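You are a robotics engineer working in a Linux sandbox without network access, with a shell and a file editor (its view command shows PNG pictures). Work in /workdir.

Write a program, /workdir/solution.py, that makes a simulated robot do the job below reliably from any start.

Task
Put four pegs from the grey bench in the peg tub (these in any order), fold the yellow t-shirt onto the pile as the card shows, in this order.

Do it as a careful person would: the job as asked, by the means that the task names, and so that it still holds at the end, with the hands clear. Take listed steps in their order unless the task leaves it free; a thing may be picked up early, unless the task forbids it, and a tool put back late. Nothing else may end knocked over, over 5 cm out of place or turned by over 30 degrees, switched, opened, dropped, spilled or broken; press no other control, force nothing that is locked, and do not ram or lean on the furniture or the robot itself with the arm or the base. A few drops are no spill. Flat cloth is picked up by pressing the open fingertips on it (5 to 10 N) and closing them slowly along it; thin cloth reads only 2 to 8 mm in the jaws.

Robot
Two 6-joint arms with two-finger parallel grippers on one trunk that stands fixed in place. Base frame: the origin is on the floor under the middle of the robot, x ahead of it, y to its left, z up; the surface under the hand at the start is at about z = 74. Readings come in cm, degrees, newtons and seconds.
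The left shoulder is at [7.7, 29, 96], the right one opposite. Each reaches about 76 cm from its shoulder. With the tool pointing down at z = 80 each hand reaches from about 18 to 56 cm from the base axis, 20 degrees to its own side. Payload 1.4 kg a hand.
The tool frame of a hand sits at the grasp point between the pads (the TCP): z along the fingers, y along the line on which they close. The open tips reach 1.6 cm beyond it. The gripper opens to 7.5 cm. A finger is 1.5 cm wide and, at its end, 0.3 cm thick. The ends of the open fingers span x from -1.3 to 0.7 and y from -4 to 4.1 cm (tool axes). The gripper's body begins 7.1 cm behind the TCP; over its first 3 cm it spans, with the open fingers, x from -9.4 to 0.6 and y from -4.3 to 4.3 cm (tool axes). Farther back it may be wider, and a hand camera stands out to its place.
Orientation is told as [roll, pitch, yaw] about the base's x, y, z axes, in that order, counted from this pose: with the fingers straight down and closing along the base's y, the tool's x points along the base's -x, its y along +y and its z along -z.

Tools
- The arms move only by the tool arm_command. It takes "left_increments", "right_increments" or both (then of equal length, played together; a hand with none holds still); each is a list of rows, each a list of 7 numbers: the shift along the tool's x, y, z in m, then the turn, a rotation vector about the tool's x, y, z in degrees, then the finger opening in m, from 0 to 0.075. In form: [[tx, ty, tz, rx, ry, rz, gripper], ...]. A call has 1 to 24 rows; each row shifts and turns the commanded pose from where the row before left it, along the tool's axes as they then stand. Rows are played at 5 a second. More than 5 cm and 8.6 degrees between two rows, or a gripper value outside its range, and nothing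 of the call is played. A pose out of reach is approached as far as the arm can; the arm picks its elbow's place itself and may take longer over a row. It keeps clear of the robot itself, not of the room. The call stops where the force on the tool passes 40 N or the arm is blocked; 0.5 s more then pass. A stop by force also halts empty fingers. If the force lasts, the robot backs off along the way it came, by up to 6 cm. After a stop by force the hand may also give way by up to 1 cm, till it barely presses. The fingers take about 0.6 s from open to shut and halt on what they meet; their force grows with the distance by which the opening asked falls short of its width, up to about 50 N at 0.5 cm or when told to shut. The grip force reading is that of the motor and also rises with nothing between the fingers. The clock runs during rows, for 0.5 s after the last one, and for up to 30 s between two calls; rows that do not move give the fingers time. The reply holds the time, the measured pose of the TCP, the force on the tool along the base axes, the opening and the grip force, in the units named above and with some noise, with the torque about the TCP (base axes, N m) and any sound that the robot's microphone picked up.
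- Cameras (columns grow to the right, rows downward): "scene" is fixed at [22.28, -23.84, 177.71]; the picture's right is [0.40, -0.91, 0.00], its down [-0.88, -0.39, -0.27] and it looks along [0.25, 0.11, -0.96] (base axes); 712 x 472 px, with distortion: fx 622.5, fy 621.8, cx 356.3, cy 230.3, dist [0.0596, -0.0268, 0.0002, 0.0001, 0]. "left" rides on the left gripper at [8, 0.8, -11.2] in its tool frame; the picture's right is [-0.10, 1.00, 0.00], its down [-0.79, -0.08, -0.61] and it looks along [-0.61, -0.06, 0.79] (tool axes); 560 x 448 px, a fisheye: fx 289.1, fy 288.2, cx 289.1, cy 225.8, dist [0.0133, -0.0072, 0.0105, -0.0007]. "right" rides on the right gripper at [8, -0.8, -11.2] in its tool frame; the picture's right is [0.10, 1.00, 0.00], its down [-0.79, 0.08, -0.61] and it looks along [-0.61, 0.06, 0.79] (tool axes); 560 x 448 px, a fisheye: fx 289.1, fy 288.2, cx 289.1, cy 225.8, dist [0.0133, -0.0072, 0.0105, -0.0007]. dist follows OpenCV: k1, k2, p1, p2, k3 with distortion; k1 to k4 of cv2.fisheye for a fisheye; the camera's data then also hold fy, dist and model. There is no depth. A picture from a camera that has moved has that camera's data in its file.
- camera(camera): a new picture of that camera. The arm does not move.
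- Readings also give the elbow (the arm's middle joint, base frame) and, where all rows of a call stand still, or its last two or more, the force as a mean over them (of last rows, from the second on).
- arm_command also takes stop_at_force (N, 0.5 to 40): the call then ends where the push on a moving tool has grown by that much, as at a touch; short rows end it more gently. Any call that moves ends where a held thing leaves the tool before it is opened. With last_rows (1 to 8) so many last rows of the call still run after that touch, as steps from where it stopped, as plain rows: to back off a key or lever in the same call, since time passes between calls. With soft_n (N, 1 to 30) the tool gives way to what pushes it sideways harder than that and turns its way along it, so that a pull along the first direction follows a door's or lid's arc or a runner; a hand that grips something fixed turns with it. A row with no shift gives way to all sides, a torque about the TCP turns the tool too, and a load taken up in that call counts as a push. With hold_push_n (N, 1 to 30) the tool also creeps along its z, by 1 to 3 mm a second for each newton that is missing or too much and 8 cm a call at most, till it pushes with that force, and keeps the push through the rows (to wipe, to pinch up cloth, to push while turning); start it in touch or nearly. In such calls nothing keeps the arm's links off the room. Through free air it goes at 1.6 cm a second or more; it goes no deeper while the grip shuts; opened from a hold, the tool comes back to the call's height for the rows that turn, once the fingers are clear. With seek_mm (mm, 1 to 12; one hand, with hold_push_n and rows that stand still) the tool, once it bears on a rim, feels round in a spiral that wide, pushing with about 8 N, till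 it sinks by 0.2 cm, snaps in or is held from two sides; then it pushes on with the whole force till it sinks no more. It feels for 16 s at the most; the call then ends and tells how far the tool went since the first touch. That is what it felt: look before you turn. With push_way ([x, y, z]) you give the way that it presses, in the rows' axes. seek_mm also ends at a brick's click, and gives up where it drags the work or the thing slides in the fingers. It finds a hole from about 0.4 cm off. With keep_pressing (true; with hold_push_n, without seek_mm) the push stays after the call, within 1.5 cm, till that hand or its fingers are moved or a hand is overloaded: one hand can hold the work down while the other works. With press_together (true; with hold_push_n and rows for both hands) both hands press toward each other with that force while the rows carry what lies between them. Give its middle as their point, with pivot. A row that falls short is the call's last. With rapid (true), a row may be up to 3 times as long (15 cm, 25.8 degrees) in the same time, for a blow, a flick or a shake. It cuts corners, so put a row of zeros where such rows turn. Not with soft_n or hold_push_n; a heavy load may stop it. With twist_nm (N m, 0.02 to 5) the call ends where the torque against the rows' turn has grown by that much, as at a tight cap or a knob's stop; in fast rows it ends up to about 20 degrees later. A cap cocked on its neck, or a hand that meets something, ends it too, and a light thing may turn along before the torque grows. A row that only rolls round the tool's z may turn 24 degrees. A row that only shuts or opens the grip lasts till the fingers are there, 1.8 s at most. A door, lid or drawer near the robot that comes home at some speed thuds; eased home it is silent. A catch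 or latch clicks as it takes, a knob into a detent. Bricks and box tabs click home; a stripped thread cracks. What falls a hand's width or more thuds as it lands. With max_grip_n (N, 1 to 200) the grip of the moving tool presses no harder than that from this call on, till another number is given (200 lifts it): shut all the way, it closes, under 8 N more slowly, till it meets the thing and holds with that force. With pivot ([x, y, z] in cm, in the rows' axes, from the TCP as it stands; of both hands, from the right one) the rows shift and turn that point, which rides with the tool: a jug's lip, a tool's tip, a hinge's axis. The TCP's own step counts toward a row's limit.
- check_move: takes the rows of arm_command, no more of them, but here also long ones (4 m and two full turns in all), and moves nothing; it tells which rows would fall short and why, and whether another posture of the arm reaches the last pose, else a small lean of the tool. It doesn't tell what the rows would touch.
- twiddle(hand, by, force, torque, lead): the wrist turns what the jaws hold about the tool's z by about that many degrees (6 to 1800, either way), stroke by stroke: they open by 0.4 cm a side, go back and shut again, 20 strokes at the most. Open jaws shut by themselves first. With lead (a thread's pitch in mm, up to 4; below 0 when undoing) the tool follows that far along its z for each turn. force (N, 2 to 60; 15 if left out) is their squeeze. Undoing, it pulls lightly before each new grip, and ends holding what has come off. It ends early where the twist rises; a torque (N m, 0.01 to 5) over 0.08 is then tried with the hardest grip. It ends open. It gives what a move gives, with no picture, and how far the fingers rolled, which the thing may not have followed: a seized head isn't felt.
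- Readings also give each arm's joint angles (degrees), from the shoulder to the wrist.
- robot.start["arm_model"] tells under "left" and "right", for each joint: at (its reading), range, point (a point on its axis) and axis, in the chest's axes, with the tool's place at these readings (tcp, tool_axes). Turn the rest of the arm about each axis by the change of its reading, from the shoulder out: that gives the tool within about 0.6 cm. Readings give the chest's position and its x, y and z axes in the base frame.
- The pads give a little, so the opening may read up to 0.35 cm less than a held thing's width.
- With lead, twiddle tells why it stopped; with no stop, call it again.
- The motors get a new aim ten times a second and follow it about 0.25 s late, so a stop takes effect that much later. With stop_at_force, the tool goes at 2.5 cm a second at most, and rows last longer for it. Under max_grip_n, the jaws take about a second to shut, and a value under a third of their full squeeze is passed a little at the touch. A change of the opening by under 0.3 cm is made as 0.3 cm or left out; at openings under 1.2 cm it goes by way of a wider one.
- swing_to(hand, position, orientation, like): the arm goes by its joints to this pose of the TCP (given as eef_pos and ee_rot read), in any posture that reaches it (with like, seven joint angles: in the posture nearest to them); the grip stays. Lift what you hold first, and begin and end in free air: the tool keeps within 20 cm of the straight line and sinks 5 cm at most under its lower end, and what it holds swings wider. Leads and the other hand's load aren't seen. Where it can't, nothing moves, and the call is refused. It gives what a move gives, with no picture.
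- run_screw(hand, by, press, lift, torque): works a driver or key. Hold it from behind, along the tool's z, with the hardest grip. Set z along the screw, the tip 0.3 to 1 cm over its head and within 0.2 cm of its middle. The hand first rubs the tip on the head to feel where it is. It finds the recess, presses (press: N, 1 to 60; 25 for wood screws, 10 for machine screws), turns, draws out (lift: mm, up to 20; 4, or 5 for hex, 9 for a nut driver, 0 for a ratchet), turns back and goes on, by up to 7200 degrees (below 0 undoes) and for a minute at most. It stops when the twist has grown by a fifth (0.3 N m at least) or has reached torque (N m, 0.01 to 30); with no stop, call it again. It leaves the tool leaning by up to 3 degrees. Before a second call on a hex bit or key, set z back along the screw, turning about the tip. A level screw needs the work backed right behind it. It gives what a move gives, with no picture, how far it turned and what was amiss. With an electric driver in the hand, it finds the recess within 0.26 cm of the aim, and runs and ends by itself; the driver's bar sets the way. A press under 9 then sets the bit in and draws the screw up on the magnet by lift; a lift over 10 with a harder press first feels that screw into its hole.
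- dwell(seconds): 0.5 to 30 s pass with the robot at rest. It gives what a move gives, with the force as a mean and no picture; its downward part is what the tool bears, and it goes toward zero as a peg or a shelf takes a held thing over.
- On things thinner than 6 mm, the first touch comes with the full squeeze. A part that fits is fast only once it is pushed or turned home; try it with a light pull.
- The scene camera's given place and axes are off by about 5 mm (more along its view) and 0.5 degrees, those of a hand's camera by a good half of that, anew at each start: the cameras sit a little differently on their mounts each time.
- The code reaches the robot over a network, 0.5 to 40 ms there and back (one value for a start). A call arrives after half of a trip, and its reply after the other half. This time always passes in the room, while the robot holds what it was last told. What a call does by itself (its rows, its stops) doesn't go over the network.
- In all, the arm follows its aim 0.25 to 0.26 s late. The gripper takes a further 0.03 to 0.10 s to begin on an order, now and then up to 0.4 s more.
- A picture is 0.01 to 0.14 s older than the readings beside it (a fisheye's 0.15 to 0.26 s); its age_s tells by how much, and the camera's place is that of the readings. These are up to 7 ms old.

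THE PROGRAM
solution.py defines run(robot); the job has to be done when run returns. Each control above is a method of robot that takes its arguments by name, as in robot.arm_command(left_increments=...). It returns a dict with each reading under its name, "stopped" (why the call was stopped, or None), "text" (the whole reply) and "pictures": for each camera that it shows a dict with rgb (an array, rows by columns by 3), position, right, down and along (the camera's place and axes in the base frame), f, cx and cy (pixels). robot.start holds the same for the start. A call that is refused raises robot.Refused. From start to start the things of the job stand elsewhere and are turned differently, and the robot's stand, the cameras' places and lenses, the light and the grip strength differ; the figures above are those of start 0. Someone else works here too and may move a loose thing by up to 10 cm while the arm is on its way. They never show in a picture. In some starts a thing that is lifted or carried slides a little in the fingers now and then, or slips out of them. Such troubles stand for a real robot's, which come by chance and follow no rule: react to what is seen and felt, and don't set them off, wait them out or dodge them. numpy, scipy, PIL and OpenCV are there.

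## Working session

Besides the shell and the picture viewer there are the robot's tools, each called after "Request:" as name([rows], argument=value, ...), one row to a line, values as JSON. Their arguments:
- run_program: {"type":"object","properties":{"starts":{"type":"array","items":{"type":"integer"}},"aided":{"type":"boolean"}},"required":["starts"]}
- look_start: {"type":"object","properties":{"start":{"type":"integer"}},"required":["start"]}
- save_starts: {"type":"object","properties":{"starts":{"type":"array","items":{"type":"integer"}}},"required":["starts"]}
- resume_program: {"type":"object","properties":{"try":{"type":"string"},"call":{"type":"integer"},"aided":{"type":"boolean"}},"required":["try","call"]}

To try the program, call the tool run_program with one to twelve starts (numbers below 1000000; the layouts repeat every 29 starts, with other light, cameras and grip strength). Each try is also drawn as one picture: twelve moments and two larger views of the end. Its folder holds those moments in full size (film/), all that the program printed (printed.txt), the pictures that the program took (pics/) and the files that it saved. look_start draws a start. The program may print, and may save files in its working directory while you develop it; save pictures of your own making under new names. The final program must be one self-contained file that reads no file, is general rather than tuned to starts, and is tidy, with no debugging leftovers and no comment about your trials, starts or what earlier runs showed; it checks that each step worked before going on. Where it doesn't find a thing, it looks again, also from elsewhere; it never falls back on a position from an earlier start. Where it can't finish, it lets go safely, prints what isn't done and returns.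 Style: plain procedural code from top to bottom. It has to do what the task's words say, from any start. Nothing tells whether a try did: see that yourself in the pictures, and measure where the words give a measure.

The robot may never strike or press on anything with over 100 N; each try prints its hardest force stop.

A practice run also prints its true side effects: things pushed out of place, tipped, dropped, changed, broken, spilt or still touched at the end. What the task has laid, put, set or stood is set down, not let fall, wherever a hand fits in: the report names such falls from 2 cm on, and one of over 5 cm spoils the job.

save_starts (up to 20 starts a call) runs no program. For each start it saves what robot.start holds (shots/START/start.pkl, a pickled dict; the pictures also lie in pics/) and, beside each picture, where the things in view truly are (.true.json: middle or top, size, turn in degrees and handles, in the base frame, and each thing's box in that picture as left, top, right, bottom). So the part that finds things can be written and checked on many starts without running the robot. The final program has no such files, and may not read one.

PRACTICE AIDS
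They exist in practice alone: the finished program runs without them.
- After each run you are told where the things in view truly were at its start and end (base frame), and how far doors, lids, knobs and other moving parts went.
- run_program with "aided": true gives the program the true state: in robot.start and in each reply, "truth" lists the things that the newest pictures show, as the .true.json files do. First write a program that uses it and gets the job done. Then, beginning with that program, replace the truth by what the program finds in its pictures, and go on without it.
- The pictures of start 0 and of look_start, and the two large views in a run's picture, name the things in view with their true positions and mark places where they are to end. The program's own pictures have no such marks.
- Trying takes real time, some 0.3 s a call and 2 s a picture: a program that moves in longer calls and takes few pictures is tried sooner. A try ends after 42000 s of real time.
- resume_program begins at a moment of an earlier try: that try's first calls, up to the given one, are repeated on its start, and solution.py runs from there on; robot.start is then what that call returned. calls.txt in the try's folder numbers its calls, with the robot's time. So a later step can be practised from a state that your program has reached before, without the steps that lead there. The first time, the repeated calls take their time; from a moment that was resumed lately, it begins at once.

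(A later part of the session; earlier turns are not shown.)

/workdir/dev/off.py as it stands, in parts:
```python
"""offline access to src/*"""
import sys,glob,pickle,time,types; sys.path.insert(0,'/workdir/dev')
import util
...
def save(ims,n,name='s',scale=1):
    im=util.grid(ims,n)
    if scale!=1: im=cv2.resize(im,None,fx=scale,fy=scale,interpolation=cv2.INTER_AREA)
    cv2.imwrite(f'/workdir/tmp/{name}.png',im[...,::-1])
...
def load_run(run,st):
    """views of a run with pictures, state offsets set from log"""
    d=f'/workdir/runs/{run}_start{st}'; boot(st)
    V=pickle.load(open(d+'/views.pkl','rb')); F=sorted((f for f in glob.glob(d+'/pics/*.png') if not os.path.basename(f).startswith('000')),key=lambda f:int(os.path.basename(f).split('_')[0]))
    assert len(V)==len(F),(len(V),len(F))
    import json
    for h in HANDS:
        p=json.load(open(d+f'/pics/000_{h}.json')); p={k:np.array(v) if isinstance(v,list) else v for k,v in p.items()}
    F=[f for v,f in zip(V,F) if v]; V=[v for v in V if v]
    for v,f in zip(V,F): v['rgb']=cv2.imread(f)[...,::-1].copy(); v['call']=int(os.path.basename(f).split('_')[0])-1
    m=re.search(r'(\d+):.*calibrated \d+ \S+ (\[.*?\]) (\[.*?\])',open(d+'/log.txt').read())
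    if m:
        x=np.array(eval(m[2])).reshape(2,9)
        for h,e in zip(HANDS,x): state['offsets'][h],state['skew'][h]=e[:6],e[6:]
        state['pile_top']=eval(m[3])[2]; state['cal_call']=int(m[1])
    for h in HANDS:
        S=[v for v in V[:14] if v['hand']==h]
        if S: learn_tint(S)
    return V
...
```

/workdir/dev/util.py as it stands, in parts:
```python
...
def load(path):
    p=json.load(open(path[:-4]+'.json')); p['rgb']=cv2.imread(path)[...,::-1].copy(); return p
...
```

View /workdir/tmp/s.png

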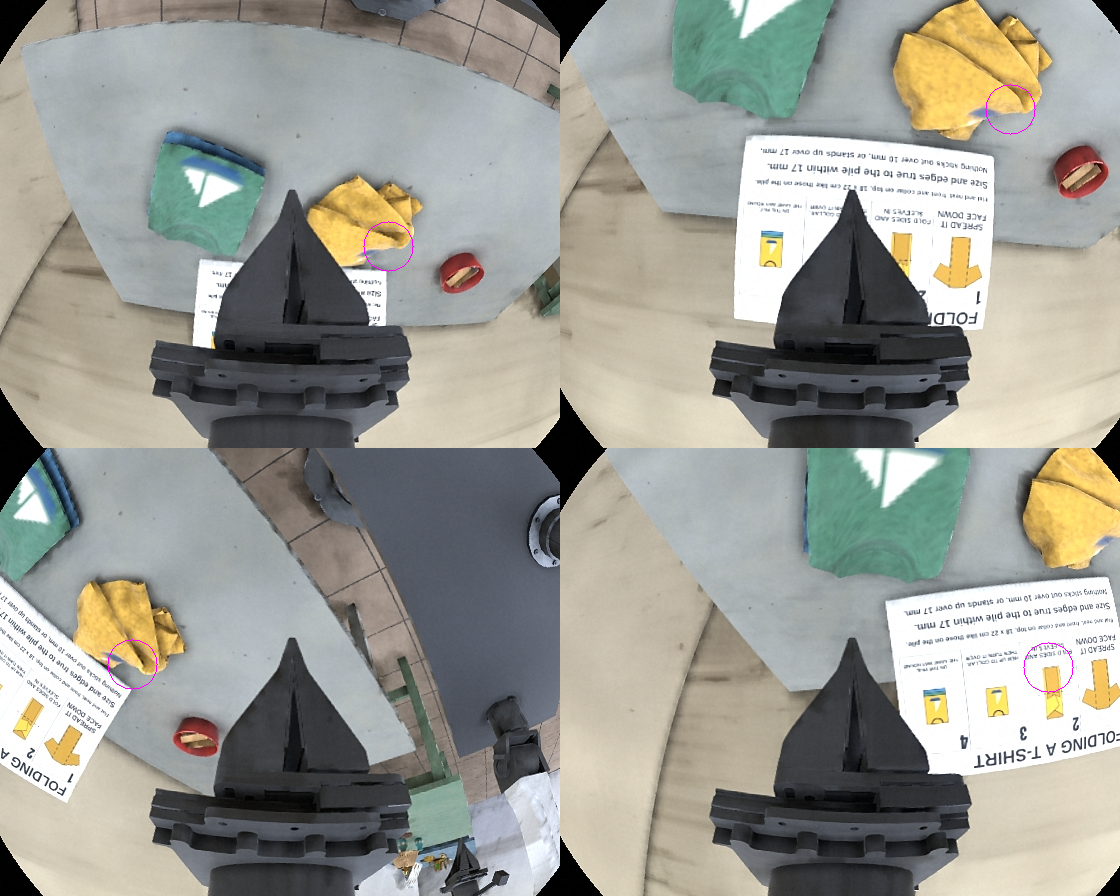

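```bash
cd /workdir; grep -v " press \| span \| shifts " runs/052_start251/log.txt | cut -c1-230 | sed -n '1p;8,175p'
```

```text
94:122/192 calibrated 24 0.3 [-1.7,-1.5,1.3,-6.3,0.1,0.8,-0.4,-0.0,0.0,-2.2,1.1,-0.7,-0.8,-0.6,2.8,-0.5,0.2,0.1] [39.5,-62.2,77.5]
97:145/240 pegs 0 [34.4,15.1] [40.7,22.6] [36.3,7.0] [52.8,18.0]
101:158/249 peg left [34.7,15.1] -157.6 18.4 [[32.8, 15.8, 74.8]]
104:162/253 took 1.5 [0.1,-0.1,0.0]
108:167/258 tub [51.2,-0.5] 1.5 [[49.3, 1.1, 76.3]]
110:170/262 drop [0.1,-0.0,0.2]
115:176/267 peg left [40.6,22.4] 163.2 6.0 [[38.6, 23.5, 74.8]]
118:180/270 took 1.5 [0.0,-0.0,0.0]
122:184/275 tub [51.6,-0.5] 1.5 [[49.3, 1.1, 76.3]]
124:187/278 drop [0.0,-0.1,0.2]
130:193/284 peg left [36.7,6.8] 144.6 6.0 [[35.0, 7.7, 74.8]]
133:197/287 took 1.5 [0.1,-0.1,0.2]
137:201/292 tub [51.4,-0.3] 1.5 [[49.3, 1.1, 76.3]]
139:204/295 drop [0.1,-0.0,0.7]
144:209/301 peg left [53.6,18.3] 131.0 6.0 [[51.3, 19.7, 74.8]]
147:213/303 took 1.5 [0.0,-0.0,0.2]
151:218/309 tub [51.5,-0.5] 1.5 [[49.3, 1.1, 76.3]]
153:221/312 drop [0.0,-0.1,0.6]
195:270/354 pegs 4
195:270/354 spread at [63.5,2.8] 177.5 11.0
202:291/371 rim left 0.3 [51.7,-0.6] [65.0,31.0] [-41.8,57.4,66.7,47.0,85.5,63.5]
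208:302/384 checkpoint pegs
218:314/395 seen 1 area 301 0.2 80.5
218:314/395 strip right [43.2,1.8] -75.0 68.0 -6.8
225:324/457 shut 0.2
238:344/639 seen 2 area 516 0.4 78.4
238:344/640 strip right [40.8,-44.0] 90.0 68.0 -7.2
245:355/697 shut 0.3
255:372/883 seen 3 area 579 0.4 78.5
255:372/883 pair [[42.2,0.1],[39.1,-45.4]]
255:372/883 lay two 42.3 [31.2,3.5] -5.0 33.0 -5.1
265:387/936 shut 0.3 0.5
269:394/1046 taut 44.2 False
269:394/1046 lay two 44.2 [31.2,3.5] -5.0 33.0 -5.2
271:398/1150 STOP stopped in row 12 (left hand): the arm was blocked; the commanded pose is now the measured one [] [-8.7,29.5,121.9,28.5,90.0,-3.7] [21.8,26.3,127.5,26.1,90.0,26.8]
271:398/1150 trouble stopped in row 12 (left hand): the arm was blocked; the commanded pose is now the measured one
276:403/1207 anchor left False [0.1,0.0,0.0]
277:404/1207 anchor right False [-0.1,-0.1,-0.1]
293:432/1230 seen 4 area 728 0.5 78.3
293:432/1230 strip right [43.2,1.8] -75.0 68.0 -6.8
300:443/1258 shut 0.5
317:471/1471 seen 5 area 398 0.3 79.4
317:471/1471 strip right [40.8,-44.0] 90.0 68.0 -7.2
326:490/1594 shut 0.4
333:505/1775 seen 6 area 549 0.4 78.0
333:505/1775 pair [[50.4,-3.8],[38.3,-44.4]]
333:505/1775 lay two 40 [31.2,3.5] -5.0 33.0 -5.2
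344:526/1932 shut 0.5 0.6
348:533/2074 taut 41.2 False
348:533/2074 lay two 41.2 [31.2,3.5] -5.0 33.0 -5.1
368:568/2224 seen 7 area 537 0.4 78.4
368:568/2224 hem 1
368:568/2224 pair [[30.0,21.6],[50.0,-1.0]]
368:568/2224 lay two 40 [31.2,3.5] -5.0 33.0 -5.2
378:587/2360 shut 0.2 0.3
383:594/2467 taut 31.0 True
408:637/2651 seen 8 area 1099 0.8 77.3
408:637/2651 flat [[34.0,-6.0],[34.0,-8.0],[34.0,-10.0],[32.0,-12.0],[34.0,-12.0],[30.0,-14.0]] 0
408:637/2651 strip right [43.2,1.8] -75.0 68.0 -6.8
417:651/2683 shut 0.4
434:678/2799 seen 9 area 505 0.4 79.7
434:678/2799 pair [[44.2,4.3],[61.2,-40.2]]
434:678/2799 lay two 43.5 [31.2,3.5] -5.0 33.0 -5.2
444:694/2851 shut 0.4 0.4
449:702/2957 taut 48.1 False
449:702/2957 lay two 48.1 [31.2,3.5] -5.0 33.0 -4.7
451:706/3031 STOP stopped in row 12 (left hand): the force on the tool passed its limit at 40 N (the readings are from after the stop); the commanded pose is now the measured one [] [-5.3,29.4,122.1,28.4,90.0,-0.3] [18.4,25.1,129.
451:706/3031 trouble stopped in row 12 (left hand): the force on the tool passed its limit at 40 N (the readings are from after the stop); the commanded pose is now the measured one
456:711/3078 anchor left False [0.1,0.0,-0.1]
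457:712/3078 anchor right False [-0.0,-0.1,-0.1]
473:739/3100 seen 10 area 673 0.5 77.4
473:739/3100 strip right [43.2,1.8] -75.0 68.0 -6.8
480:754/3175 shut 0.5
501:789/3318 seen 11 area 459 0.4 78.1
501:789/3318 pair [[41.1,4.0],[59.4,-37.4]]
501:789/3318 lay two 41.6 [31.2,3.5] -5.0 33.0 -5.1
511:808/3432 shut 0.6 0.5
516:814/3518 taut 47.3 False
516:814/3519 lay two 47.3 [31.2,3.5] -5.0 33.0 -4.9
519:821/3588 STOP None ["left hand out of reach, approached as far as the arm can: row 1 (row 1: the arm can't take that pose from this posture; short by 0.0 cm and 3.0 degrees)"] [-6.0,29.4,122.1,28.4,90.0,-1.0] [19.0,25.3,129.3,
521:822/3604 anchor left False [-0.0,-0.0,-0.1]
522:823/3604 anchor right False [-0.0,0.2,-0.0]
538:852/3627 seen 12 area 570 0.4 77.7
538:852/3627 hem 1
538:852/3627 pair [[31.0,29.9],[50.0,-10.9]]
538:852/3627 lay two 40.5 [31.2,3.5] -5.0 33.0 -5.2
547:869/3729 shut 0.5 0.4
552:876/3829 taut 46.0 False
552:876/3830 lay two 46.0 [31.2,3.5] -5.0 33.0 -4.9
575:914/3937 seen 13 area 984 0.7 76.8
575:914/3937 hem 2.5999999046325684
575:914/3937 face up False 177.3 True
585:931/4048 shut 0.3 0.4
590:938/4119 taut 30.8 True
615:980/4252 seen 14 area 1225 0.8 76.9
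615:980/4252 flat [[34.0,-14.0]] 0
615:980/4253 strip right [43.2,1.8] -75.0 68.0 -6.8
624:995/4284 shut 0.3
642:1025/4452 seen 15 area 430 0.3 80.0
642:1025/4452 pair [[40.3,2.2],[59.3,-37.1]]
642:1025/4452 lay two 40.8 [31.2,3.5] -5.0 33.0 -5.2
652:1042/4563 shut 0.6 0.4
657:1050/4643 taut 46.5 False
657:1050/4643 lay two 46.5 [31.2,3.5] -5.0 33.0 -4.9
680:1093/4780 seen 16 area 810 0.6 77.3
680:1093/4780 hem 1
680:1093/4780 pair [[55.9,17.5],[29.5,-17.4]]
680:1093/4781 lay two 40 [31.2,3.5] -5.0 33.0 -5.2
692:1112/4901 shut 0.4 0.6
696:1119/4969 taut 41.9 False
696:1119/4970 lay two 41.9 [31.2,3.5] -5.0 33.0 -5.1
719:1158/5054 seen 17 area 881 0.6 77.9
719:1158/5054 hem 2.700000047683716
719:1158/5054 face up False 177.6 True
730:1176/5132 shut 0.3 0.3
731:1180/5172 STOP stopped in row 14 (left hand): the arm was blocked; the commanded pose is now the measured one [] [-26.1,-26.0,78.2,72.4,100.3,-29.0] [42.7,-7.0,59.9,82.7,82.5,48.3]
731:1180/5172 trouble stopped in row 14 (left hand): the arm was blocked; the commanded pose is now the measured one
734:1183/5207 anchor left False [-0.1,0.1,-0.5]
735:1184/5214 anchor right False [-0.0,-0.1,-0.1]
736:1188/5250 strip left [38.2,-16.8] 80.0 52.0 -5.0
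747:1204/5324 seen 18 area 451 0.3 79.5
747:1204/5324 pair [[55.8,24.5],[38.8,-16.8]]
747:1204/5324 lay two 41.2 [31.2,3.5] -5.0 33.0 -5.1
757:1222/5421 shut 0.3 0.6
762:1230/5493 taut 46.7 False
762:1230/5493 lay two 46.7 [31.2,3.5] -5.0 33.0 -4.9
785:1268/5671 seen 19 area 704 0.5 77.4
785:1268/5671 hem 1
785:1268/5671 pair [[33.2,27.5],[46.4,-10.9]]
785:1268/5672 lay two 40 [31.2,3.5] -5.0 33.0 -5.2
794:1284/5827 shut 0.7 0.3
800:1292/6009 taut 45.2 False
800:1292/6009 lay two 45.2 [31.2,3.5] -5.0 33.0 -4.9
955:1490/8400 Traceback (most recent call last):
  File "solution.py", line 2169, in run
    fold, collar = fold_shirt()
                   ~~~~~~~~~~^^
  File "solution.py", line 1856, in fold_shirt
    hem, collar = spread_shirt()
                  ~~~~~~~~~~~~^^
  File "solution.py", line 1668, in spread_shirt
    colours = see_shirt()
  File "solution.py", line 1093, in see_shirt
    views += itertools.islice(views_of(nearest_hand(targets[-1]), targets[-1], stands), 1)
  File "solution.py", line 814, in views_of
    yield look_from(hand, joints)
          ~~~~~~~~~^^^^^^^^^^^^^^
  File "solution.py", line 678, in look_from
    return snapshot(hand)
  File "solution.py", line 505, in snapshot
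    reply = state["robot"].camera(camera=hand)
  File "solution.py", line 2224, in call
    if time.time() - T0 > LIMIT: raise TimeoutError
                                 ^^^^^^^^^^^^^^^^^^
TimeoutError
```

```bash
cd /workdir; sed -n '268,278p;449,453p;729,733p;798,806p' runs/052_start251/calls.txt | cut -c1-600; cat runs/052_start251/printed.txt; grep -c STOP runs/052_*/log.txt; grep STOP runs/05[2]_*/log.txt runs/04[0-9]_*/log.txt| cut -c1-330 | sed 's/the commanded pose is now the measured one//; s/(the readings are from after the stop)//; s/runs.//; s/.log.txt//'
```

```text
268 392.9 s arm_command
269 393.8 s arm_command
270 395.1 s arm_command
271 398.5 s arm_command
272 399.6 s arm_command
273 400.6 s arm_command
274 401.7 s arm_command
275 402.6 s arm_command
276 403.4 s swing_to
277 404.1 s swing_to
278 406.8 s arm_command
449 701.5 s arm_command
450 702.7 s arm_command
451 705.9 s arm_command
452 707.0 s arm_command
453 708.0 s arm_command
729 1170.7 s arm_command
730 1176.2 s arm_command
731 1180.3 s arm_command
732 1181.4 s arm_command
733 1182.3 s arm_command
798 1290.2 s arm_command
799 1291.1 s arm_command
800 1292.1 s arm_command
801 1293.1 s arm_command
802 1296.2 s arm_command
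803 1297.3 s arm_command
804 1298.2 s arm_command
805 1301.2 s arm_command
806 1303.5 s arm_command
runs/052_start235/log.txt:1
runs/052_start238/log.txt:0
runs/052_start239/log.txt:0
runs/052_start240/log.txt:0
runs/052_start243/log.txt:0
runs/052_start245/log.txt:0
runs/052_start246/log.txt:1
runs/052_start251/log.txt:4
runs/052_start252/log.txt:1
runs/052_start255/log.txt:0
runs/052_start257/log.txt:0
runs/052_start258/log.txt:0
052_start235:640:1012/4073 STOP stopped in row 4 (right hand): the force on the tool passed its limit at 40 N ;  [] [-8.8,48.9,80.8,50.4,90.0,11.2]
052_start246:165:234/331 STOP None ["left hand out of reach, approached as far as the arm can: row 1 (row 1: the arm can't take that pose from this posture; short by 0.0 cm and 3.0 degrees)"] [-13.1,65.6,51.7,34.8,89.4,-1.2]
052_start251:271:398/1150 STOP stopped in row 12 (left hand): the arm was blocked;  [] [-8.7,29.5,121.9,28.5,90.0,-3.7] [21.8,26.3,127.5,26.1,90.0,26.8]
052_start251:451:706/3031 STOP stopped in row 12 (left hand): the force on the tool passed its limit at 40 N ;  [] [-5.3,29.4,122.1,28.4,90.0,-0.3] [18.4,25.1,129.7,25.2,90.0,23.4]
052_start251:519:821/3588 STOP None ["left hand out of reach, approached as far as the arm can: row 1 (row 1: the arm can't take that pose from this posture; short by 0.0 cm and 3.0 degrees)"] [-6.0,29.4,122.1,28.4,90.0,-1.0] [19.0,25.3,129.3,25.4,90.0,24.0]
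052_start251:731:1180/5172 STOP stopped in row 14 (left hand): the arm was blocked;  [] [-26.1,-26.0,78.2,72.4,100.3,-29.0] [42.7,-7.0,59.9,82.7,82.5,48.3]
052_start252:416:645/1993 STOP None ["right hand out of reach, approached as far as the arm can: row 3 (row 3: the arm would meet the robot's body; short by 1.4 cm and 2.0 degrees)"] [62.3,64.9,54.1,83.0,123.4,61.1]
040_start176:16:698/166 STOP stopped in row 6 (left hand): the force on the tool passed its limit at 40 N ;  [] [-18.6,53.2,34.6,53.7,97.7,-17.8]
040_start176:17:699/172 STOP stopped in row 2 (left hand): the force on the tool passed its limit at 40 N ;  [] [-19.4,56.7,27.5,63.7,96.8,-18.1]
041_start118:8:20/16 STOP stopped in row 4 (left hand): the force on the tool passed its limit at 40 N ;  [] [-18.0,57.0,33.0,57.0,97.0,-18.0]
041_start118:10:22/18 STOP stopped in row 4 (left hand): the force on the tool passed its limit at 40 N ;  [] [-18.0,57.0,31.0,57.0,97.0,-18.0]
041_start118:12:23/19 STOP stopped in row 2 (left hand): the force on the tool passed its limit at 40 N ;  [] [-18.0,57.0,28.0,57.0,97.0,-18.0]
041_start118:14:25/21 STOP stopped in row 5 (left hand): the force on the tool passed its limit at 40 N ;  [] [-18.0,57.0,25.0,57.0,97.0,-18.0]
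041_start118:16:27/23 STOP stopped in row 3 (left hand): the force on the tool passed its limit at 40 N ;  [] [-18.0,57.0,21.0,57.0,97.0,-18.0]
041_start118:17:28/23 3 -18 97 45:45.3:12 38:36.8:7 35:35.0:12 33:STOP34.6 31:STOP33.5 28:STOP35.4 25:STOP33.6 21:STOP33.5
041_start118:24:41/34 STOP stopped in row 4 (left hand): the force on the tool passed its limit at 40 N ;  [] [-18.0,57.0,31.0,57.0,90.0,-0.0]
041_start118:26:42/36 STOP stopped in row 4 (left hand): the force on the tool passed its limit at 40 N ;  [] [-18.0,57.0,28.0,57.0,90.0,-0.0]
041_start118:28:44/37 STOP stopped in row 4 (left hand): the force on the tool passed its limit at 40 N ;  [] [-18.0,57.0,25.0,57.0,90.0,-0.0]
041_start118:30:47/39 STOP stopped in row 3 (left hand): the force on the tool passed its limit at 40 N ;  [] [-18.0,57.0,21.0,57.0,90.0,-0.0]
041_start118:31:47/40 3 -18 90 45:45.2:12 38:39.1:11 35:35.3:13 33:34.4:12 31:STOP34.8 28:STOP34.8 25:STOP33.1 21:STOP33.2
041_start118:38:61/50 STOP stopped in row 3 (left hand): the force on the tool passed its limit at 40 N ;  [] [20.0,57.0,31.0,57.0,97.0,-18.0]
041_start118:40:63/52 STOP stopped in row 3 (left hand): the force on the tool passed its limit at 40 N ;  [] [20.0,57.0,28.0,57.0,97.0,-18.0]
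041_start118:42:65/54 STOP stopped in row 4 (left hand): the force on the tool passed its limit at 40 N ;  [] [20.0,57.0,25.0,57.0,97.0,-18.0]
041_start118:44:67/56 STOP stopped in row 4 (left hand): the force on the tool passed its limit at 40 N ;  [] [20.0,57.0,21.0,57.0,97.0,-18.0]
041_start118:45:68/56 3 20 97 45:45.4:12 38:39.0:4 35:37.2:7 33:33.7:12 31:STOP32.9 28:STOP33.2 25:STOP33.7 21:STOP33.0
041_start118:53:84/69 STOP stopped in row 3 (left hand): the force on the tool passed its limit at 40 N ;  [] [-35.0,57.0,28.0,57.0,70.0,-40.0]
041_start118:55:86/70 STOP stopped in row 1 (left hand): the force on the tool passed its limit at 40 N ;  [] [-35.0,57.0,25.0,57.0,70.0,-40.0]
041_start118:57:87/72 STOP stopped in row 1 (left hand): the force on the tool passed its limit at 40 N ;  [] [-35.0,57.0,21.0,57.0,70.0,-40.0]
041_start118:58:88/72 3 -35 70 45:44.9:12 38:39.9:9 35:36.7:10 33:32.7:11 31:32.4:10 28:STOP30.9 25:STOP31.0 21:STOP32.0
041_start118:66:102/84 STOP stopped in row 3 (left hand): the force on the tool passed its limit at 40 N ;  [] [-18.0,57.0,31.0,57.0,97.0,-18.0]
041_start118:68:104/86 STOP stopped in row 5 (left hand): the force on the tool passed its limit at 40 N ;  [] [-18.0,57.0,28.0,57.0,97.0,-18.0]
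041_start118:70:105/87 STOP stopped in row 1 (left hand): the force on the tool passed its limit at 40 N ;  [] [-18.0,57.0,25.0,57.0,97.0,-18.0]
041_start118:72:107/88 STOP stopped in row 2 (left hand): the force on the tool passed its limit at 40 N ;  [] [-18.0,57.0,21.0,57.0,97.0,-18.0]
041_start118:73:108/89 0 -18 97 45:45.5:11 38:38.7:7 35:36.3:9 33:33.8:12 31:STOP34.7 28:STOP33.9 25:STOP34.4 21:STOP34.1
041_start118:80:120/100 STOP stopped in row 4 (left hand): the force on the tool passed its limit at 40 N ;  [] [-18.0,57.0,31.0,57.0,90.0,-0.0]
041_start118:82:122/101 STOP stopped in row 4 (left hand): the force on the tool passed its limit at 40 N ;  [] [-18.0,57.0,28.0,57.0,90.0,-0.0]
041_start118:84:124/103 STOP stopped in row 3 (left hand): the force on the tool passed its limit at 40 N ;  [] [-18.0,57.0,25.0,57.0,90.0,-0.0]
041_start118:86:126/104 STOP stopped in row 3 (left hand): the force on the tool passed its limit at 40 N ;  [] [-18.0,57.0,21.0,57.0,90.0,-0.0]
041_start118:87:127/105 0 -18 90 45:45.3:11 38:37.7:13 35:35.3:12 33:34.0:13 31:STOP34.3 28:STOP34.1 25:STOP33.9 21:STOP34.4
041_start118:94:141/116 STOP stopped in row 4 (left hand): the force on the tool passed its limit at 40 N ;  [] [20.0,57.0,31.0,57.0,97.0,-18.0]
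041_start118:96:142/117 STOP stopped in row 2 (left hand): the force on the tool passed its limit at 40 N ;  [] [20.0,57.0,28.0,57.0,97.0,-18.0]
041_start118:98:144/119 STOP stopped in row 3 (left hand): the force on the tool passed its limit at 40 N ;  [] [20.0,57.0,25.0,57.0,97.0,-18.0]
041_start118:100:146/120 STOP stopped in row 4 (left hand): the force on the tool passed its limit at 40 N ;  [] [20.0,57.0,21.0,57.0,97.0,-18.0]
041_start118:101:147/121 0 20 97 45:45.2:12 38:38.0:12 35:35.2:12 33:33.8:15 31:STOP33.2 28:STOP33.0 25:STOP34.3 21:STOP32.7
041_start118:109:163/134 STOP stopped in row 3 (left hand): the force on the tool passed its limit at 40 N ;  [] [-35.0,57.0,28.0,57.0,70.0,-40.0]
041_start118:111:165/136 STOP stopped in row 4 (left hand): the force on the tool passed its limit at 40 N ;  [] [-35.0,57.0,25.0,57.0,70.0,-40.0]
041_start118:113:166/137 STOP stopped in row 3 (left hand): the force on the tool passed its limit at 40 N ;  [] [-35.0,57.0,21.0,57.0,70.0,-40.0]
041_start118:114:167/138 0 -35 70 45:44.3:11 38:38.3:12 35:36.0:10 33:32.8:6 31:31.5:12 28:STOP31.6 25:STOP30.7 21:STOP31.2
041_start176:8:19/15 STOP stopped in row 5 (left hand): the force on the tool passed its limit at 40 N ;  [] [-18.0,57.0,33.0,57.0,97.0,-18.0]
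041_start176:10:21/17 STOP stopped in row 4 (left hand): the force on the tool passed its limit at 40 N ;  [] [-18.0,57.0,31.0,57.0,97.0,-18.0]
041_start176:12:22/19 STOP stopped in row 3 (left hand): the force on the tool passed its limit at 40 N ;  [] [-18.0,57.0,28.0,57.0,97.0,-18.0]
041_start176:14:24/20 STOP stopped in row 4 (left hand): the force on the tool passed its limit at 40 N ;  [] [-18.0,57.0,25.0,57.0,97.0,-18.0]
041_start176:16:26/22 STOP stopped in row 4 (left hand): the force on the tool passed its limit at 40 N ;  [] [-18.0,57.0,21.0,57.0,97.0,-18.0]
041_start176:17:27/23 3 -18 97 45:44.8:11 38:38.2:12 35:36.0:12 33:STOP35.0 31:STOP33.5 28:STOP33.8 25:STOP34.1 21:STOP33.4
041_start176:24:40/33 STOP stopped in row 4 (left hand): the force on the tool passed its limit at 40 N ;  [] [-18.0,57.0,31.0,57.0,90.0,-0.0]
041_start176:26:42/35 STOP stopped in row 3 (left hand): the force on the tool passed its limit at 40 N ;  [] [-18.0,57.0,28.0,57.0,90.0,-0.0]
041_start176:28:44/36 STOP stopped in row 3 (left hand): the force on the tool passed its limit at 40 N ;  [] [-18.0,57.0,25.0,57.0,90.0,-0.0]
041_start176:30:45/38 STOP stopped in row 3 (left hand): the force on the tool passed its limit at 40 N ;  [] [-18.0,57.0,21.0,57.0,90.0,-0.0]
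041_start176:31:46/38 3 -18 90 45:45.1:11 38:40.0:3 35:36.6:2 33:35.0:1 31:STOP34.2 28:STOP33.5 25:STOP33.7 21:STOP33.7
041_start176:38:59/50 STOP stopped in row 4 (left hand): the force on the tool passed its limit at 40 N ;  [] [20.0,57.0,31.0,57.0,97.0,-18.0]
041_start176:40:61/51 STOP stopped in row 5 (left hand): the force on the tool passed its limit at 40 N ;  [] [20.0,57.0,28.0,57.0,97.0,-18.0]
041_start176:42:63/52 STOP stopped in row 2 (left hand): the force on the tool passed its limit at 40 N ;  [] [20.0,57.0,25.0,57.0,97.0,-18.0]
041_start176:44:65/55 STOP stopped in row 3 (left hand): the force on the tool passed its limit at 40 N ;  [] [20.0,57.0,21.0,57.0,97.0,-18.0]
041_start176:45:66/55 3 20 97 45:46.2:9 38:38.3:11 35:35.7:11 33:34.2:13 31:STOP33.8 28:STOP33.1 25:STOP32.9 21:STOP33.4
041_start176:53:81/68 STOP stopped in row 3 (left hand): the force on the tool passed its limit at 40 N ;  [] [-35.0,57.0,28.0,57.0,70.0,-40.0]
041_start176:55:83/69 STOP stopped in row 1 (left hand): the force on the tool passed its limit at 40 N ;  [] [-35.0,57.0,25.0,57.0,70.0,-40.0]
041_start176:57:84/70 STOP stopped in row 1 (left hand): the force on the tool passed its limit at 40 N ;  [] [-35.0,57.0,21.0,57.0,70.0,-40.0]
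041_start176:58:85/71 3 -35 70 45:45.5:1 38:38.8:12 35:35.2:8 33:33.1:12 31:31.3:8 28:STOP30.8 25:STOP31.1 21:STOP32.7
041_start176:65:97/81 STOP stopped in row 4 (left hand): the force on the tool passed its limit at 40 N ;  [] [-18.0,57.0,33.0,57.0,97.0,-18.0]
041_start176:67:99/83 STOP stopped in row 3 (left hand): the force on the tool passed its limit at 40 N ;  [] [-18.0,57.0,31.0,57.0,97.0,-18.0]
041_start176:69:101/85 STOP stopped in row 5 (left hand): the force on the tool passed its limit at 40 N ;  [] [-18.0,57.0,28.0,57.0,97.0,-18.0]
041_start176:71:103/86 STOP stopped in row 2 (left hand): the force on the tool passed its limit at 40 N ;  [] [-18.0,57.0,25.0,57.0,97.0,-18.0]
041_start176:73:105/88 STOP stopped in row 2 (left hand): the force on the tool passed its limit at 40 N ;  [] [-18.0,57.0,21.0,57.0,97.0,-18.0]
041_start176:74:105/88 0 -18 97 45:46.0:12 38:38.7:8 35:36.5:5 33:STOP33.7 31:STOP33.5 28:STOP33.5 25:STOP33.5 21:STOP34.0
041_start176:81:118/98 STOP stopped in row 2 (left hand): the force on the tool passed its limit at 40 N ;  [] [-18.0,57.0,31.0,57.0,90.0,-0.0]
041_start176:83:120/100 STOP stopped in row 3 (left hand): the force on the tool passed its limit at 40 N ;  [] [-18.0,57.0,28.0,57.0,90.0,-0.0]
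041_start176:85:121/101 STOP stopped in row 1 (left hand): the force on the tool passed its limit at 40 N ;  [] [-18.0,57.0,25.0,57.0,90.0,-0.0]
041_start176:87:122/103 STOP stopped in row 2 (left hand): the force on the tool passed its limit at 40 N ;  [] [-18.0,57.0,21.0,57.0,90.0,-0.0]
041_start176:88:123/103 0 -18 90 45:44.7:2 38:38.9:13 35:36.0:8 33:34.2:14 31:STOP33.6 28:STOP33.5 25:STOP33.6 21:STOP33.7
041_start176:95:137/114 STOP stopped in row 4 (left hand): the force on the tool passed its limit at 40 N ;  [] [20.0,57.0,31.0,57.0,97.0,-18.0]
041_start176:97:139/116 STOP stopped in row 6 (left hand): the force on the tool passed its limit at 40 N ;  [] [20.0,57.0,28.0,57.0,97.0,-18.0]
041_start176:99:141/118 STOP stopped in row 4 (left hand): the force on the tool passed its limit at 40 N ;  [] [20.0,57.0,25.0,57.0,97.0,-18.0]
041_start176:101:143/119 STOP stopped in row 4 (left hand): the force on the tool passed its limit at 40 N ;  [] [20.0,57.0,21.0,57.0,97.0,-18.0]
041_start176:102:144/120 0 20 97 45:45.1:11 38:39.0:4 35:34.3:14 33:33.1:4 31:STOP33.7 28:STOP34.3 25:STOP34.3 21:STOP32.7
041_start176:110:159/133 STOP stopped in row 3 (left hand): the force on the tool passed its limit at 40 N ;  [] [-35.0,57.0,28.0,57.0,70.0,-40.0]
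041_start176:112:162/136 STOP stopped in row 4 (left hand): the force on the tool passed its limit at 40 N ;  [] [-35.0,57.0,25.0,57.0,70.0,-40.0]
041_start176:114:164/137 STOP stopped in row 3 (left hand): the force on the tool passed its limit at 40 N ;  [] [-35.0,57.0,21.0,57.0,70.0,-40.0]
041_start176:115:164/138 0 -35 70 45:46.6:2 38:38.0:11 35:35.0:11 33:34.1:10 31:31.8:11 28:STOP30.8 25:STOP31.1 21:STOP31.8
042_start176:9:18/14 STOP stopped in row 5 (left hand): the force on the tool passed its limit at 40 N ;  [] [60.0,57.0,21.0,57.0,90.0,0.0]
042_start176:10:19/15 left 60 0 45:45.9:12 35:36.9:4 31:32.1:11 28:28.7:11 25:26.7:9 21:STOP25.5
042_start176:18:32/24 STOP stopped in row 4 (left hand): the force on the tool passed its limit at 40 N ;  [] [60.0,69.5,21.0,62.5,90.0,0.0]
042_start176:19:32/25 left 60 1 45:45.3:11 35:36.1:12 31:32.5:12 28:29.7:10 25:27.0:9 21:STOP26.1
042_start176:24:42/32 STOP stopped in row 4 (left hand): the force on the tool passed its limit at 40 N ;  [] [10.0,57.0,31.0,57.0,90.0,0.0]
042_start176:25:43/33 left 10 0 45:47.0:12 35:35.1:13 31:STOP34.1
042_start176:30:50/39 STOP stopped in row 3 (left hand): the force on the tool passed its limit at 40 N ;  [] [10.0,64.5,31.0,57.5,90.0,-0.0]
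042_start176:31:51/39 left 10 1 45:45.0:11 35:36.1:12 31:STOP35.0
042_start176:44:75/58 STOP stopped in row 5 (left hand): the force on the tool passed its limit at 40 N ;  [] [10.0,57.0,31.0,30.0,90.0,-0.0]
042_start176:45:76/59 left 10 3 45:46.5:9 35:35.4:13 31:STOP33.9
042_start179:82:144/109 STOP stopped in row 4 (right hand): the force on the tool passed its limit at 40 N ;  [] [-10.0,69.5,21.0,62.5,90.0,-0.0]
042_start179:83:145/110 right -10 1 45:44.7:3 35:35.2:14 31:31.4:11 28:28.1:11 25:24.8:4 21:STOP21.9
043_start204:906:1488/7879 STOP stopped in row 10 (left hand): the force on the tool passed its limit at 40 N ;  [] [19.4,67.9,29.2,57.6,96.1,13.9]
043_start204:907:1489/7879 STOP stopped in row 1 (left hand): the force on the tool passed its limit at 40 N ;  [] [-17.8,72.6,22.3,68.6,82.7,-20.0]
043_start210:357:562/2810 STOP None ["right hand out of reach, approached as far as the arm can: row 1 (row 1: the arm can't take that pose from this posture; short by 0.0 cm and 3.0 degrees)"] [31.3,34.5,119.5,42.0,91.3,31.5] [42.5,47.0,97.6,50.5,76.6,40.7]
043_start210:765:1261/8255 STOP None ["right hand out of reach, approached as far as the arm can: row 1 (row 1: the arm can't take that pose from this posture; short by 0.0 cm and 3.0 degrees)"] [28.1,33.4,121.7,40.8,91.3,28.3] [44.3,48.8,93.9,51.9,76.2,42.5]
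043_start213:412:633/2741 STOP None ["right hand out of reach, approached as far as the arm can: row 8 (row 8: the arm would meet the robot's body; short by 1.2 cm and 3.0 degrees)"] [35.2,37.2,135.8,-21.1,52.5,54.1]
043_start218:672:1085/5913 STOP stopped in row 2 (right hand): the held thing left the tool;  [] [-30.4,-19.1,68.2,83.8,99.9,-34.7] [26.2,-28.1,79.4,73.7,77.1,32.9]
043_start224:596:892/4843 STOP None ["left hand out of reach, approached as far as the arm can: row 1 (row 1: the arm can't take that pose from this posture; short by 0.0 cm and 3.0 degrees)"] [-32.1,34.8,117.1,23.9,137.9,84.3] [40.9,20.7,132.5,18.5,67.4,-69.1]
043_start224:881:1324/6992 STOP None ['left hand out of reach, approached as far as the arm can: row 2 (row 2: the arm would meet the other arm; short by 1.6 cm and 0.0 degrees)'] [60.0,-0.0,92.0,76.0,90.0,0.0]
043_start224:883:1326/6993 STOP None ['left hand out of reach, approached as far as the arm can: row 1 (row 1: the arm would meet the other arm; short by 3.0 cm and 0.0 degrees)'] [-38.2,14.6,101.5,51.0,117.1,63.8]
043_start224:885:1327/6994 STOP None ['left hand out of reach, approached as far as the arm can: row 1 (row 1: the arm would meet the other arm; short by 2.9 cm and 0.0 degrees)'] [-38.1,14.7,101.3,51.3,117.3,64.0]
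043_start224:887:1329/6996 STOP None ['left hand out of reach, approached as far as the arm can: row 1 (row 1: the arm would meet the other arm; short by 3.1 cm and 0.0 degrees)'] [-38.1,14.7,101.3,51.2,117.2,63.8]
043_start224:889:1331/6997 STOP None ['left hand out of reach, approached as far as the arm can: row 1 (row 1: the arm would meet the other arm; short by 3.0 cm and 0.0 degrees)'] [-38.2,14.6,101.5,51.2,117.3,63.8]
043_start225:396:610/2695 STOP None ["right hand out of reach, approached as far as the arm can: row 3 (row 3: the arm would meet the robot's body; short by 0.6 cm and 1.0 degrees)"] [65.3,68.2,50.4,80.0,135.5,60.6]
043_start225:397:611/2697 STOP None ["right hand out of reach, approached as far as the arm can: row 1 (row 1: the arm would meet the robot's body; short by 2.4 cm and 2.0 degrees)"] [65.5,59.6,54.7,80.9,136.3,61.3]
043_start225:792:1306/5945 STOP stopped in row 4 (right hand): the force on the tool passed its limit at 40 N ;  [] [-29.5,54.1,70.7,55.2,90.0,-19.5]
043_start225:841:1386/6389 STOP stopped in row 5 (right hand): the force on the tool passed its limit at 41 N ;  [] [-33.9,33.1,131.9,-26.1,112.7,23.8]
```

View /workdir/runs/052_start251/film.png

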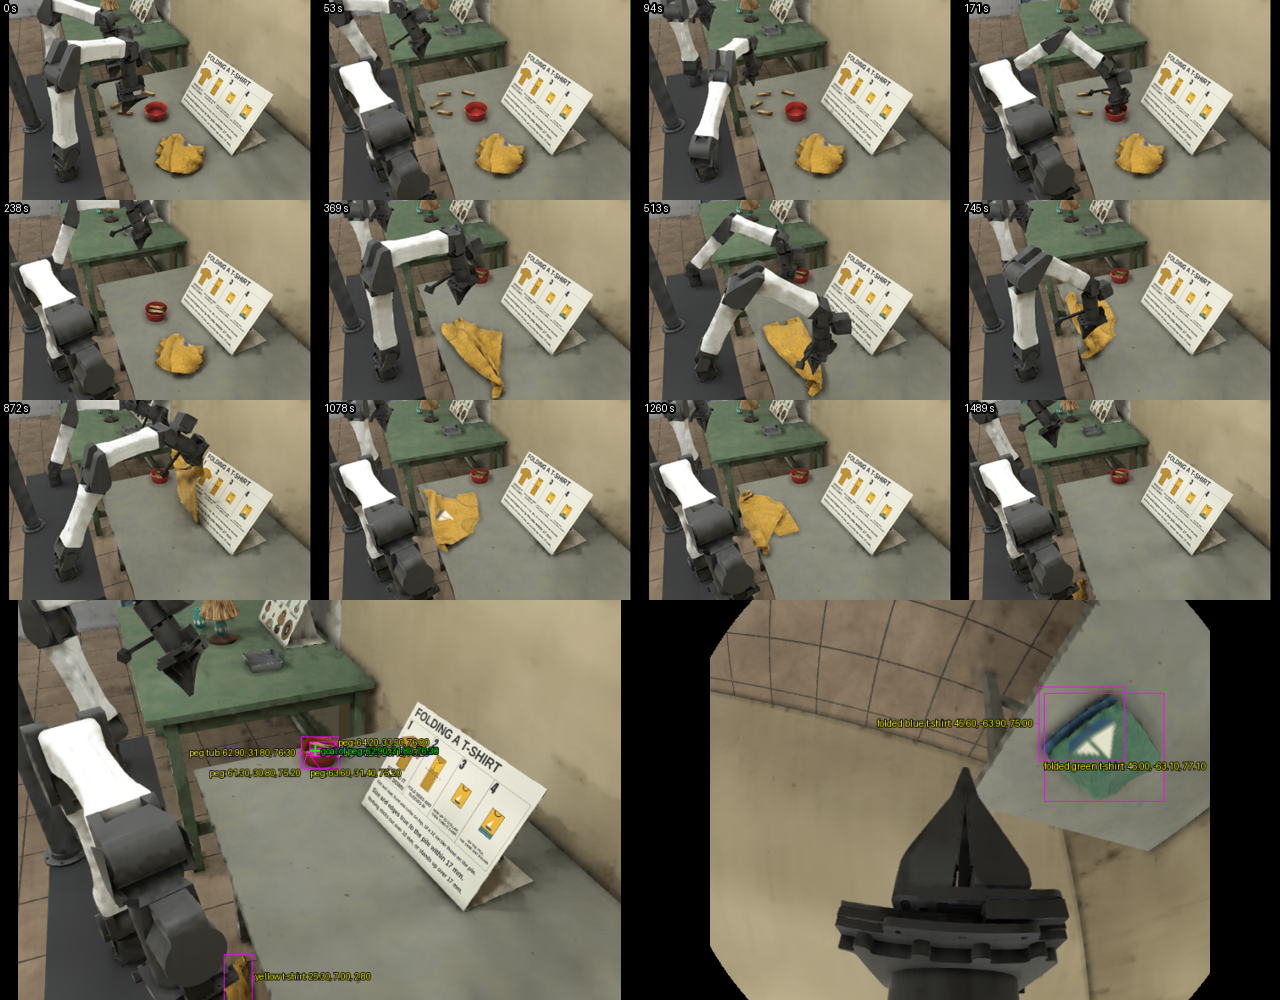

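```bash
cd /workdir; sed -n '800,825p' runs/052_start251/calls.txt | tr '\n' ';'; cat > dev/pv.py <<'E'
import sys; sys.path.insert(0,'/workdir/dev')
from off import *
run,st=sys.argv[1],int(sys.argv[2]); calls=list(map(int,sys.argv[3:]))
V=load_run(run,st)
ims=[]
for c in calls:
    v=min(V,key=lambda v:abs(v['ncall']-c)); im=v['rgb'].copy()
    cv2.putText(im,f"{v['ncall']} {v['hand']}",(5,20),0,0.7,(255,0,255),2); ims.append(im)
    print(v['ncall'],[(t['name'],t['centre']) for t in v['truth'] or [] if 'yellow' in t['name']])
save(ims,3,scale=0.7)
E
ls runs/052_start251/pics | wc -l; python3 - <<'E'
import pickle
V=pickle.load(open('/workdir/runs/052_start251/views.pkl','rb')); print(len(V)); print([v['ncall'] for v in V if v and 770<v['ncall']<840])
E
grep -n "" runs/052_start251/log.txt | sed -n '/785:1268/,/955:/p' | cut -c1-200 | head -30
```

```text
800 1292.1 s arm_command;801 1293.1 s arm_command;802 1296.2 s arm_command;803 1297.3 s arm_command;804 1298.2 s arm_command;805 1301.2 s arm_command;806 1303.5 s arm_command;807 1304.6 s dwell;808 1304.6 s camera;809 1306.8 s arm_command;810 1307.8 s dwell;811 1307.8 s camera;812 1309.8 s arm_command;813 1310.8 s dwell;814 1311.8 s dwell;815 1311.8 s camera;816 1314.4 s arm_command;817 1315.4 s dwell;818 1315.4 s camera;819 1317.3 s arm_command;820 1318.4 s dwell;821 1319.4 s dwell;822 1319.4 s camera;823 1322.9 s arm_command;824 1324.7 s arm_command;825 1325.7 s dwell;410
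202
[774, 778, 782, 785, 789, 791, 808, 811, 815, 818, 822, 826, 829, 832, 835, 838]
233:785:1268/5671 seen 19 area 704 0.5 77.4
234:785:1268/5671 hem 1
235:785:1268/5671 pair [[33.2,27.5],[46.4,-10.9]]
236:785:1268/5672 lay two 40 [31.2,3.5] -5.0 33.0 -5.2
237:791:1276/5679 shifts [-0.2,0.2,0.0] [0.2,0.0,0.0]
238:793:1278/5698 press [0.0,-0.1,0.4,0.4,13.2] [-0.1,0.1,0.3,0.6,3.6]
239:794:1284/5827 shut 0.7 0.3
240:795:1287/5916 span 33.7 0.0
241:796:1288/5950 span 36.7 0.0
242:797:1289/5981 span 39.7 0.3
243:798:1290/5992 span 42.7 0.7
244:799:1291/6001 span 45.7 1.6
245:800:1292/6009 span 48.7 3.0
246:800:1292/6009 taut 45.2 False
247:800:1292/6009 lay two 45.2 [31.2,3.5] -5.0 33.0 -4.9
248:955:1490/8400 Traceback (most recent call last):
```

```bash
cd /workdir; sed -i 's/    assert len(V)==len(F),(len(V),len(F))/    F=F[:len(V)]/' dev/off.py; python3 dev/pv.py 052 251 785 789 808 811 815 818
```

```text
785 [('yellow t-shirt', [32.1, 5.1, 74.6])]
789 [('yellow t-shirt', [32.1, 5.1, 74.6])]
808 [('yellow t-shirt', [25.3, 7.0, 2.8])]
811 [('yellow t-shirt', [25.3, 7.0, 2.8])]
815 [('yellow t-shirt', [25.3, 7.0, 2.8])]
818 [('yellow t-shirt', [25.3, 7.0, 2.8])]
```

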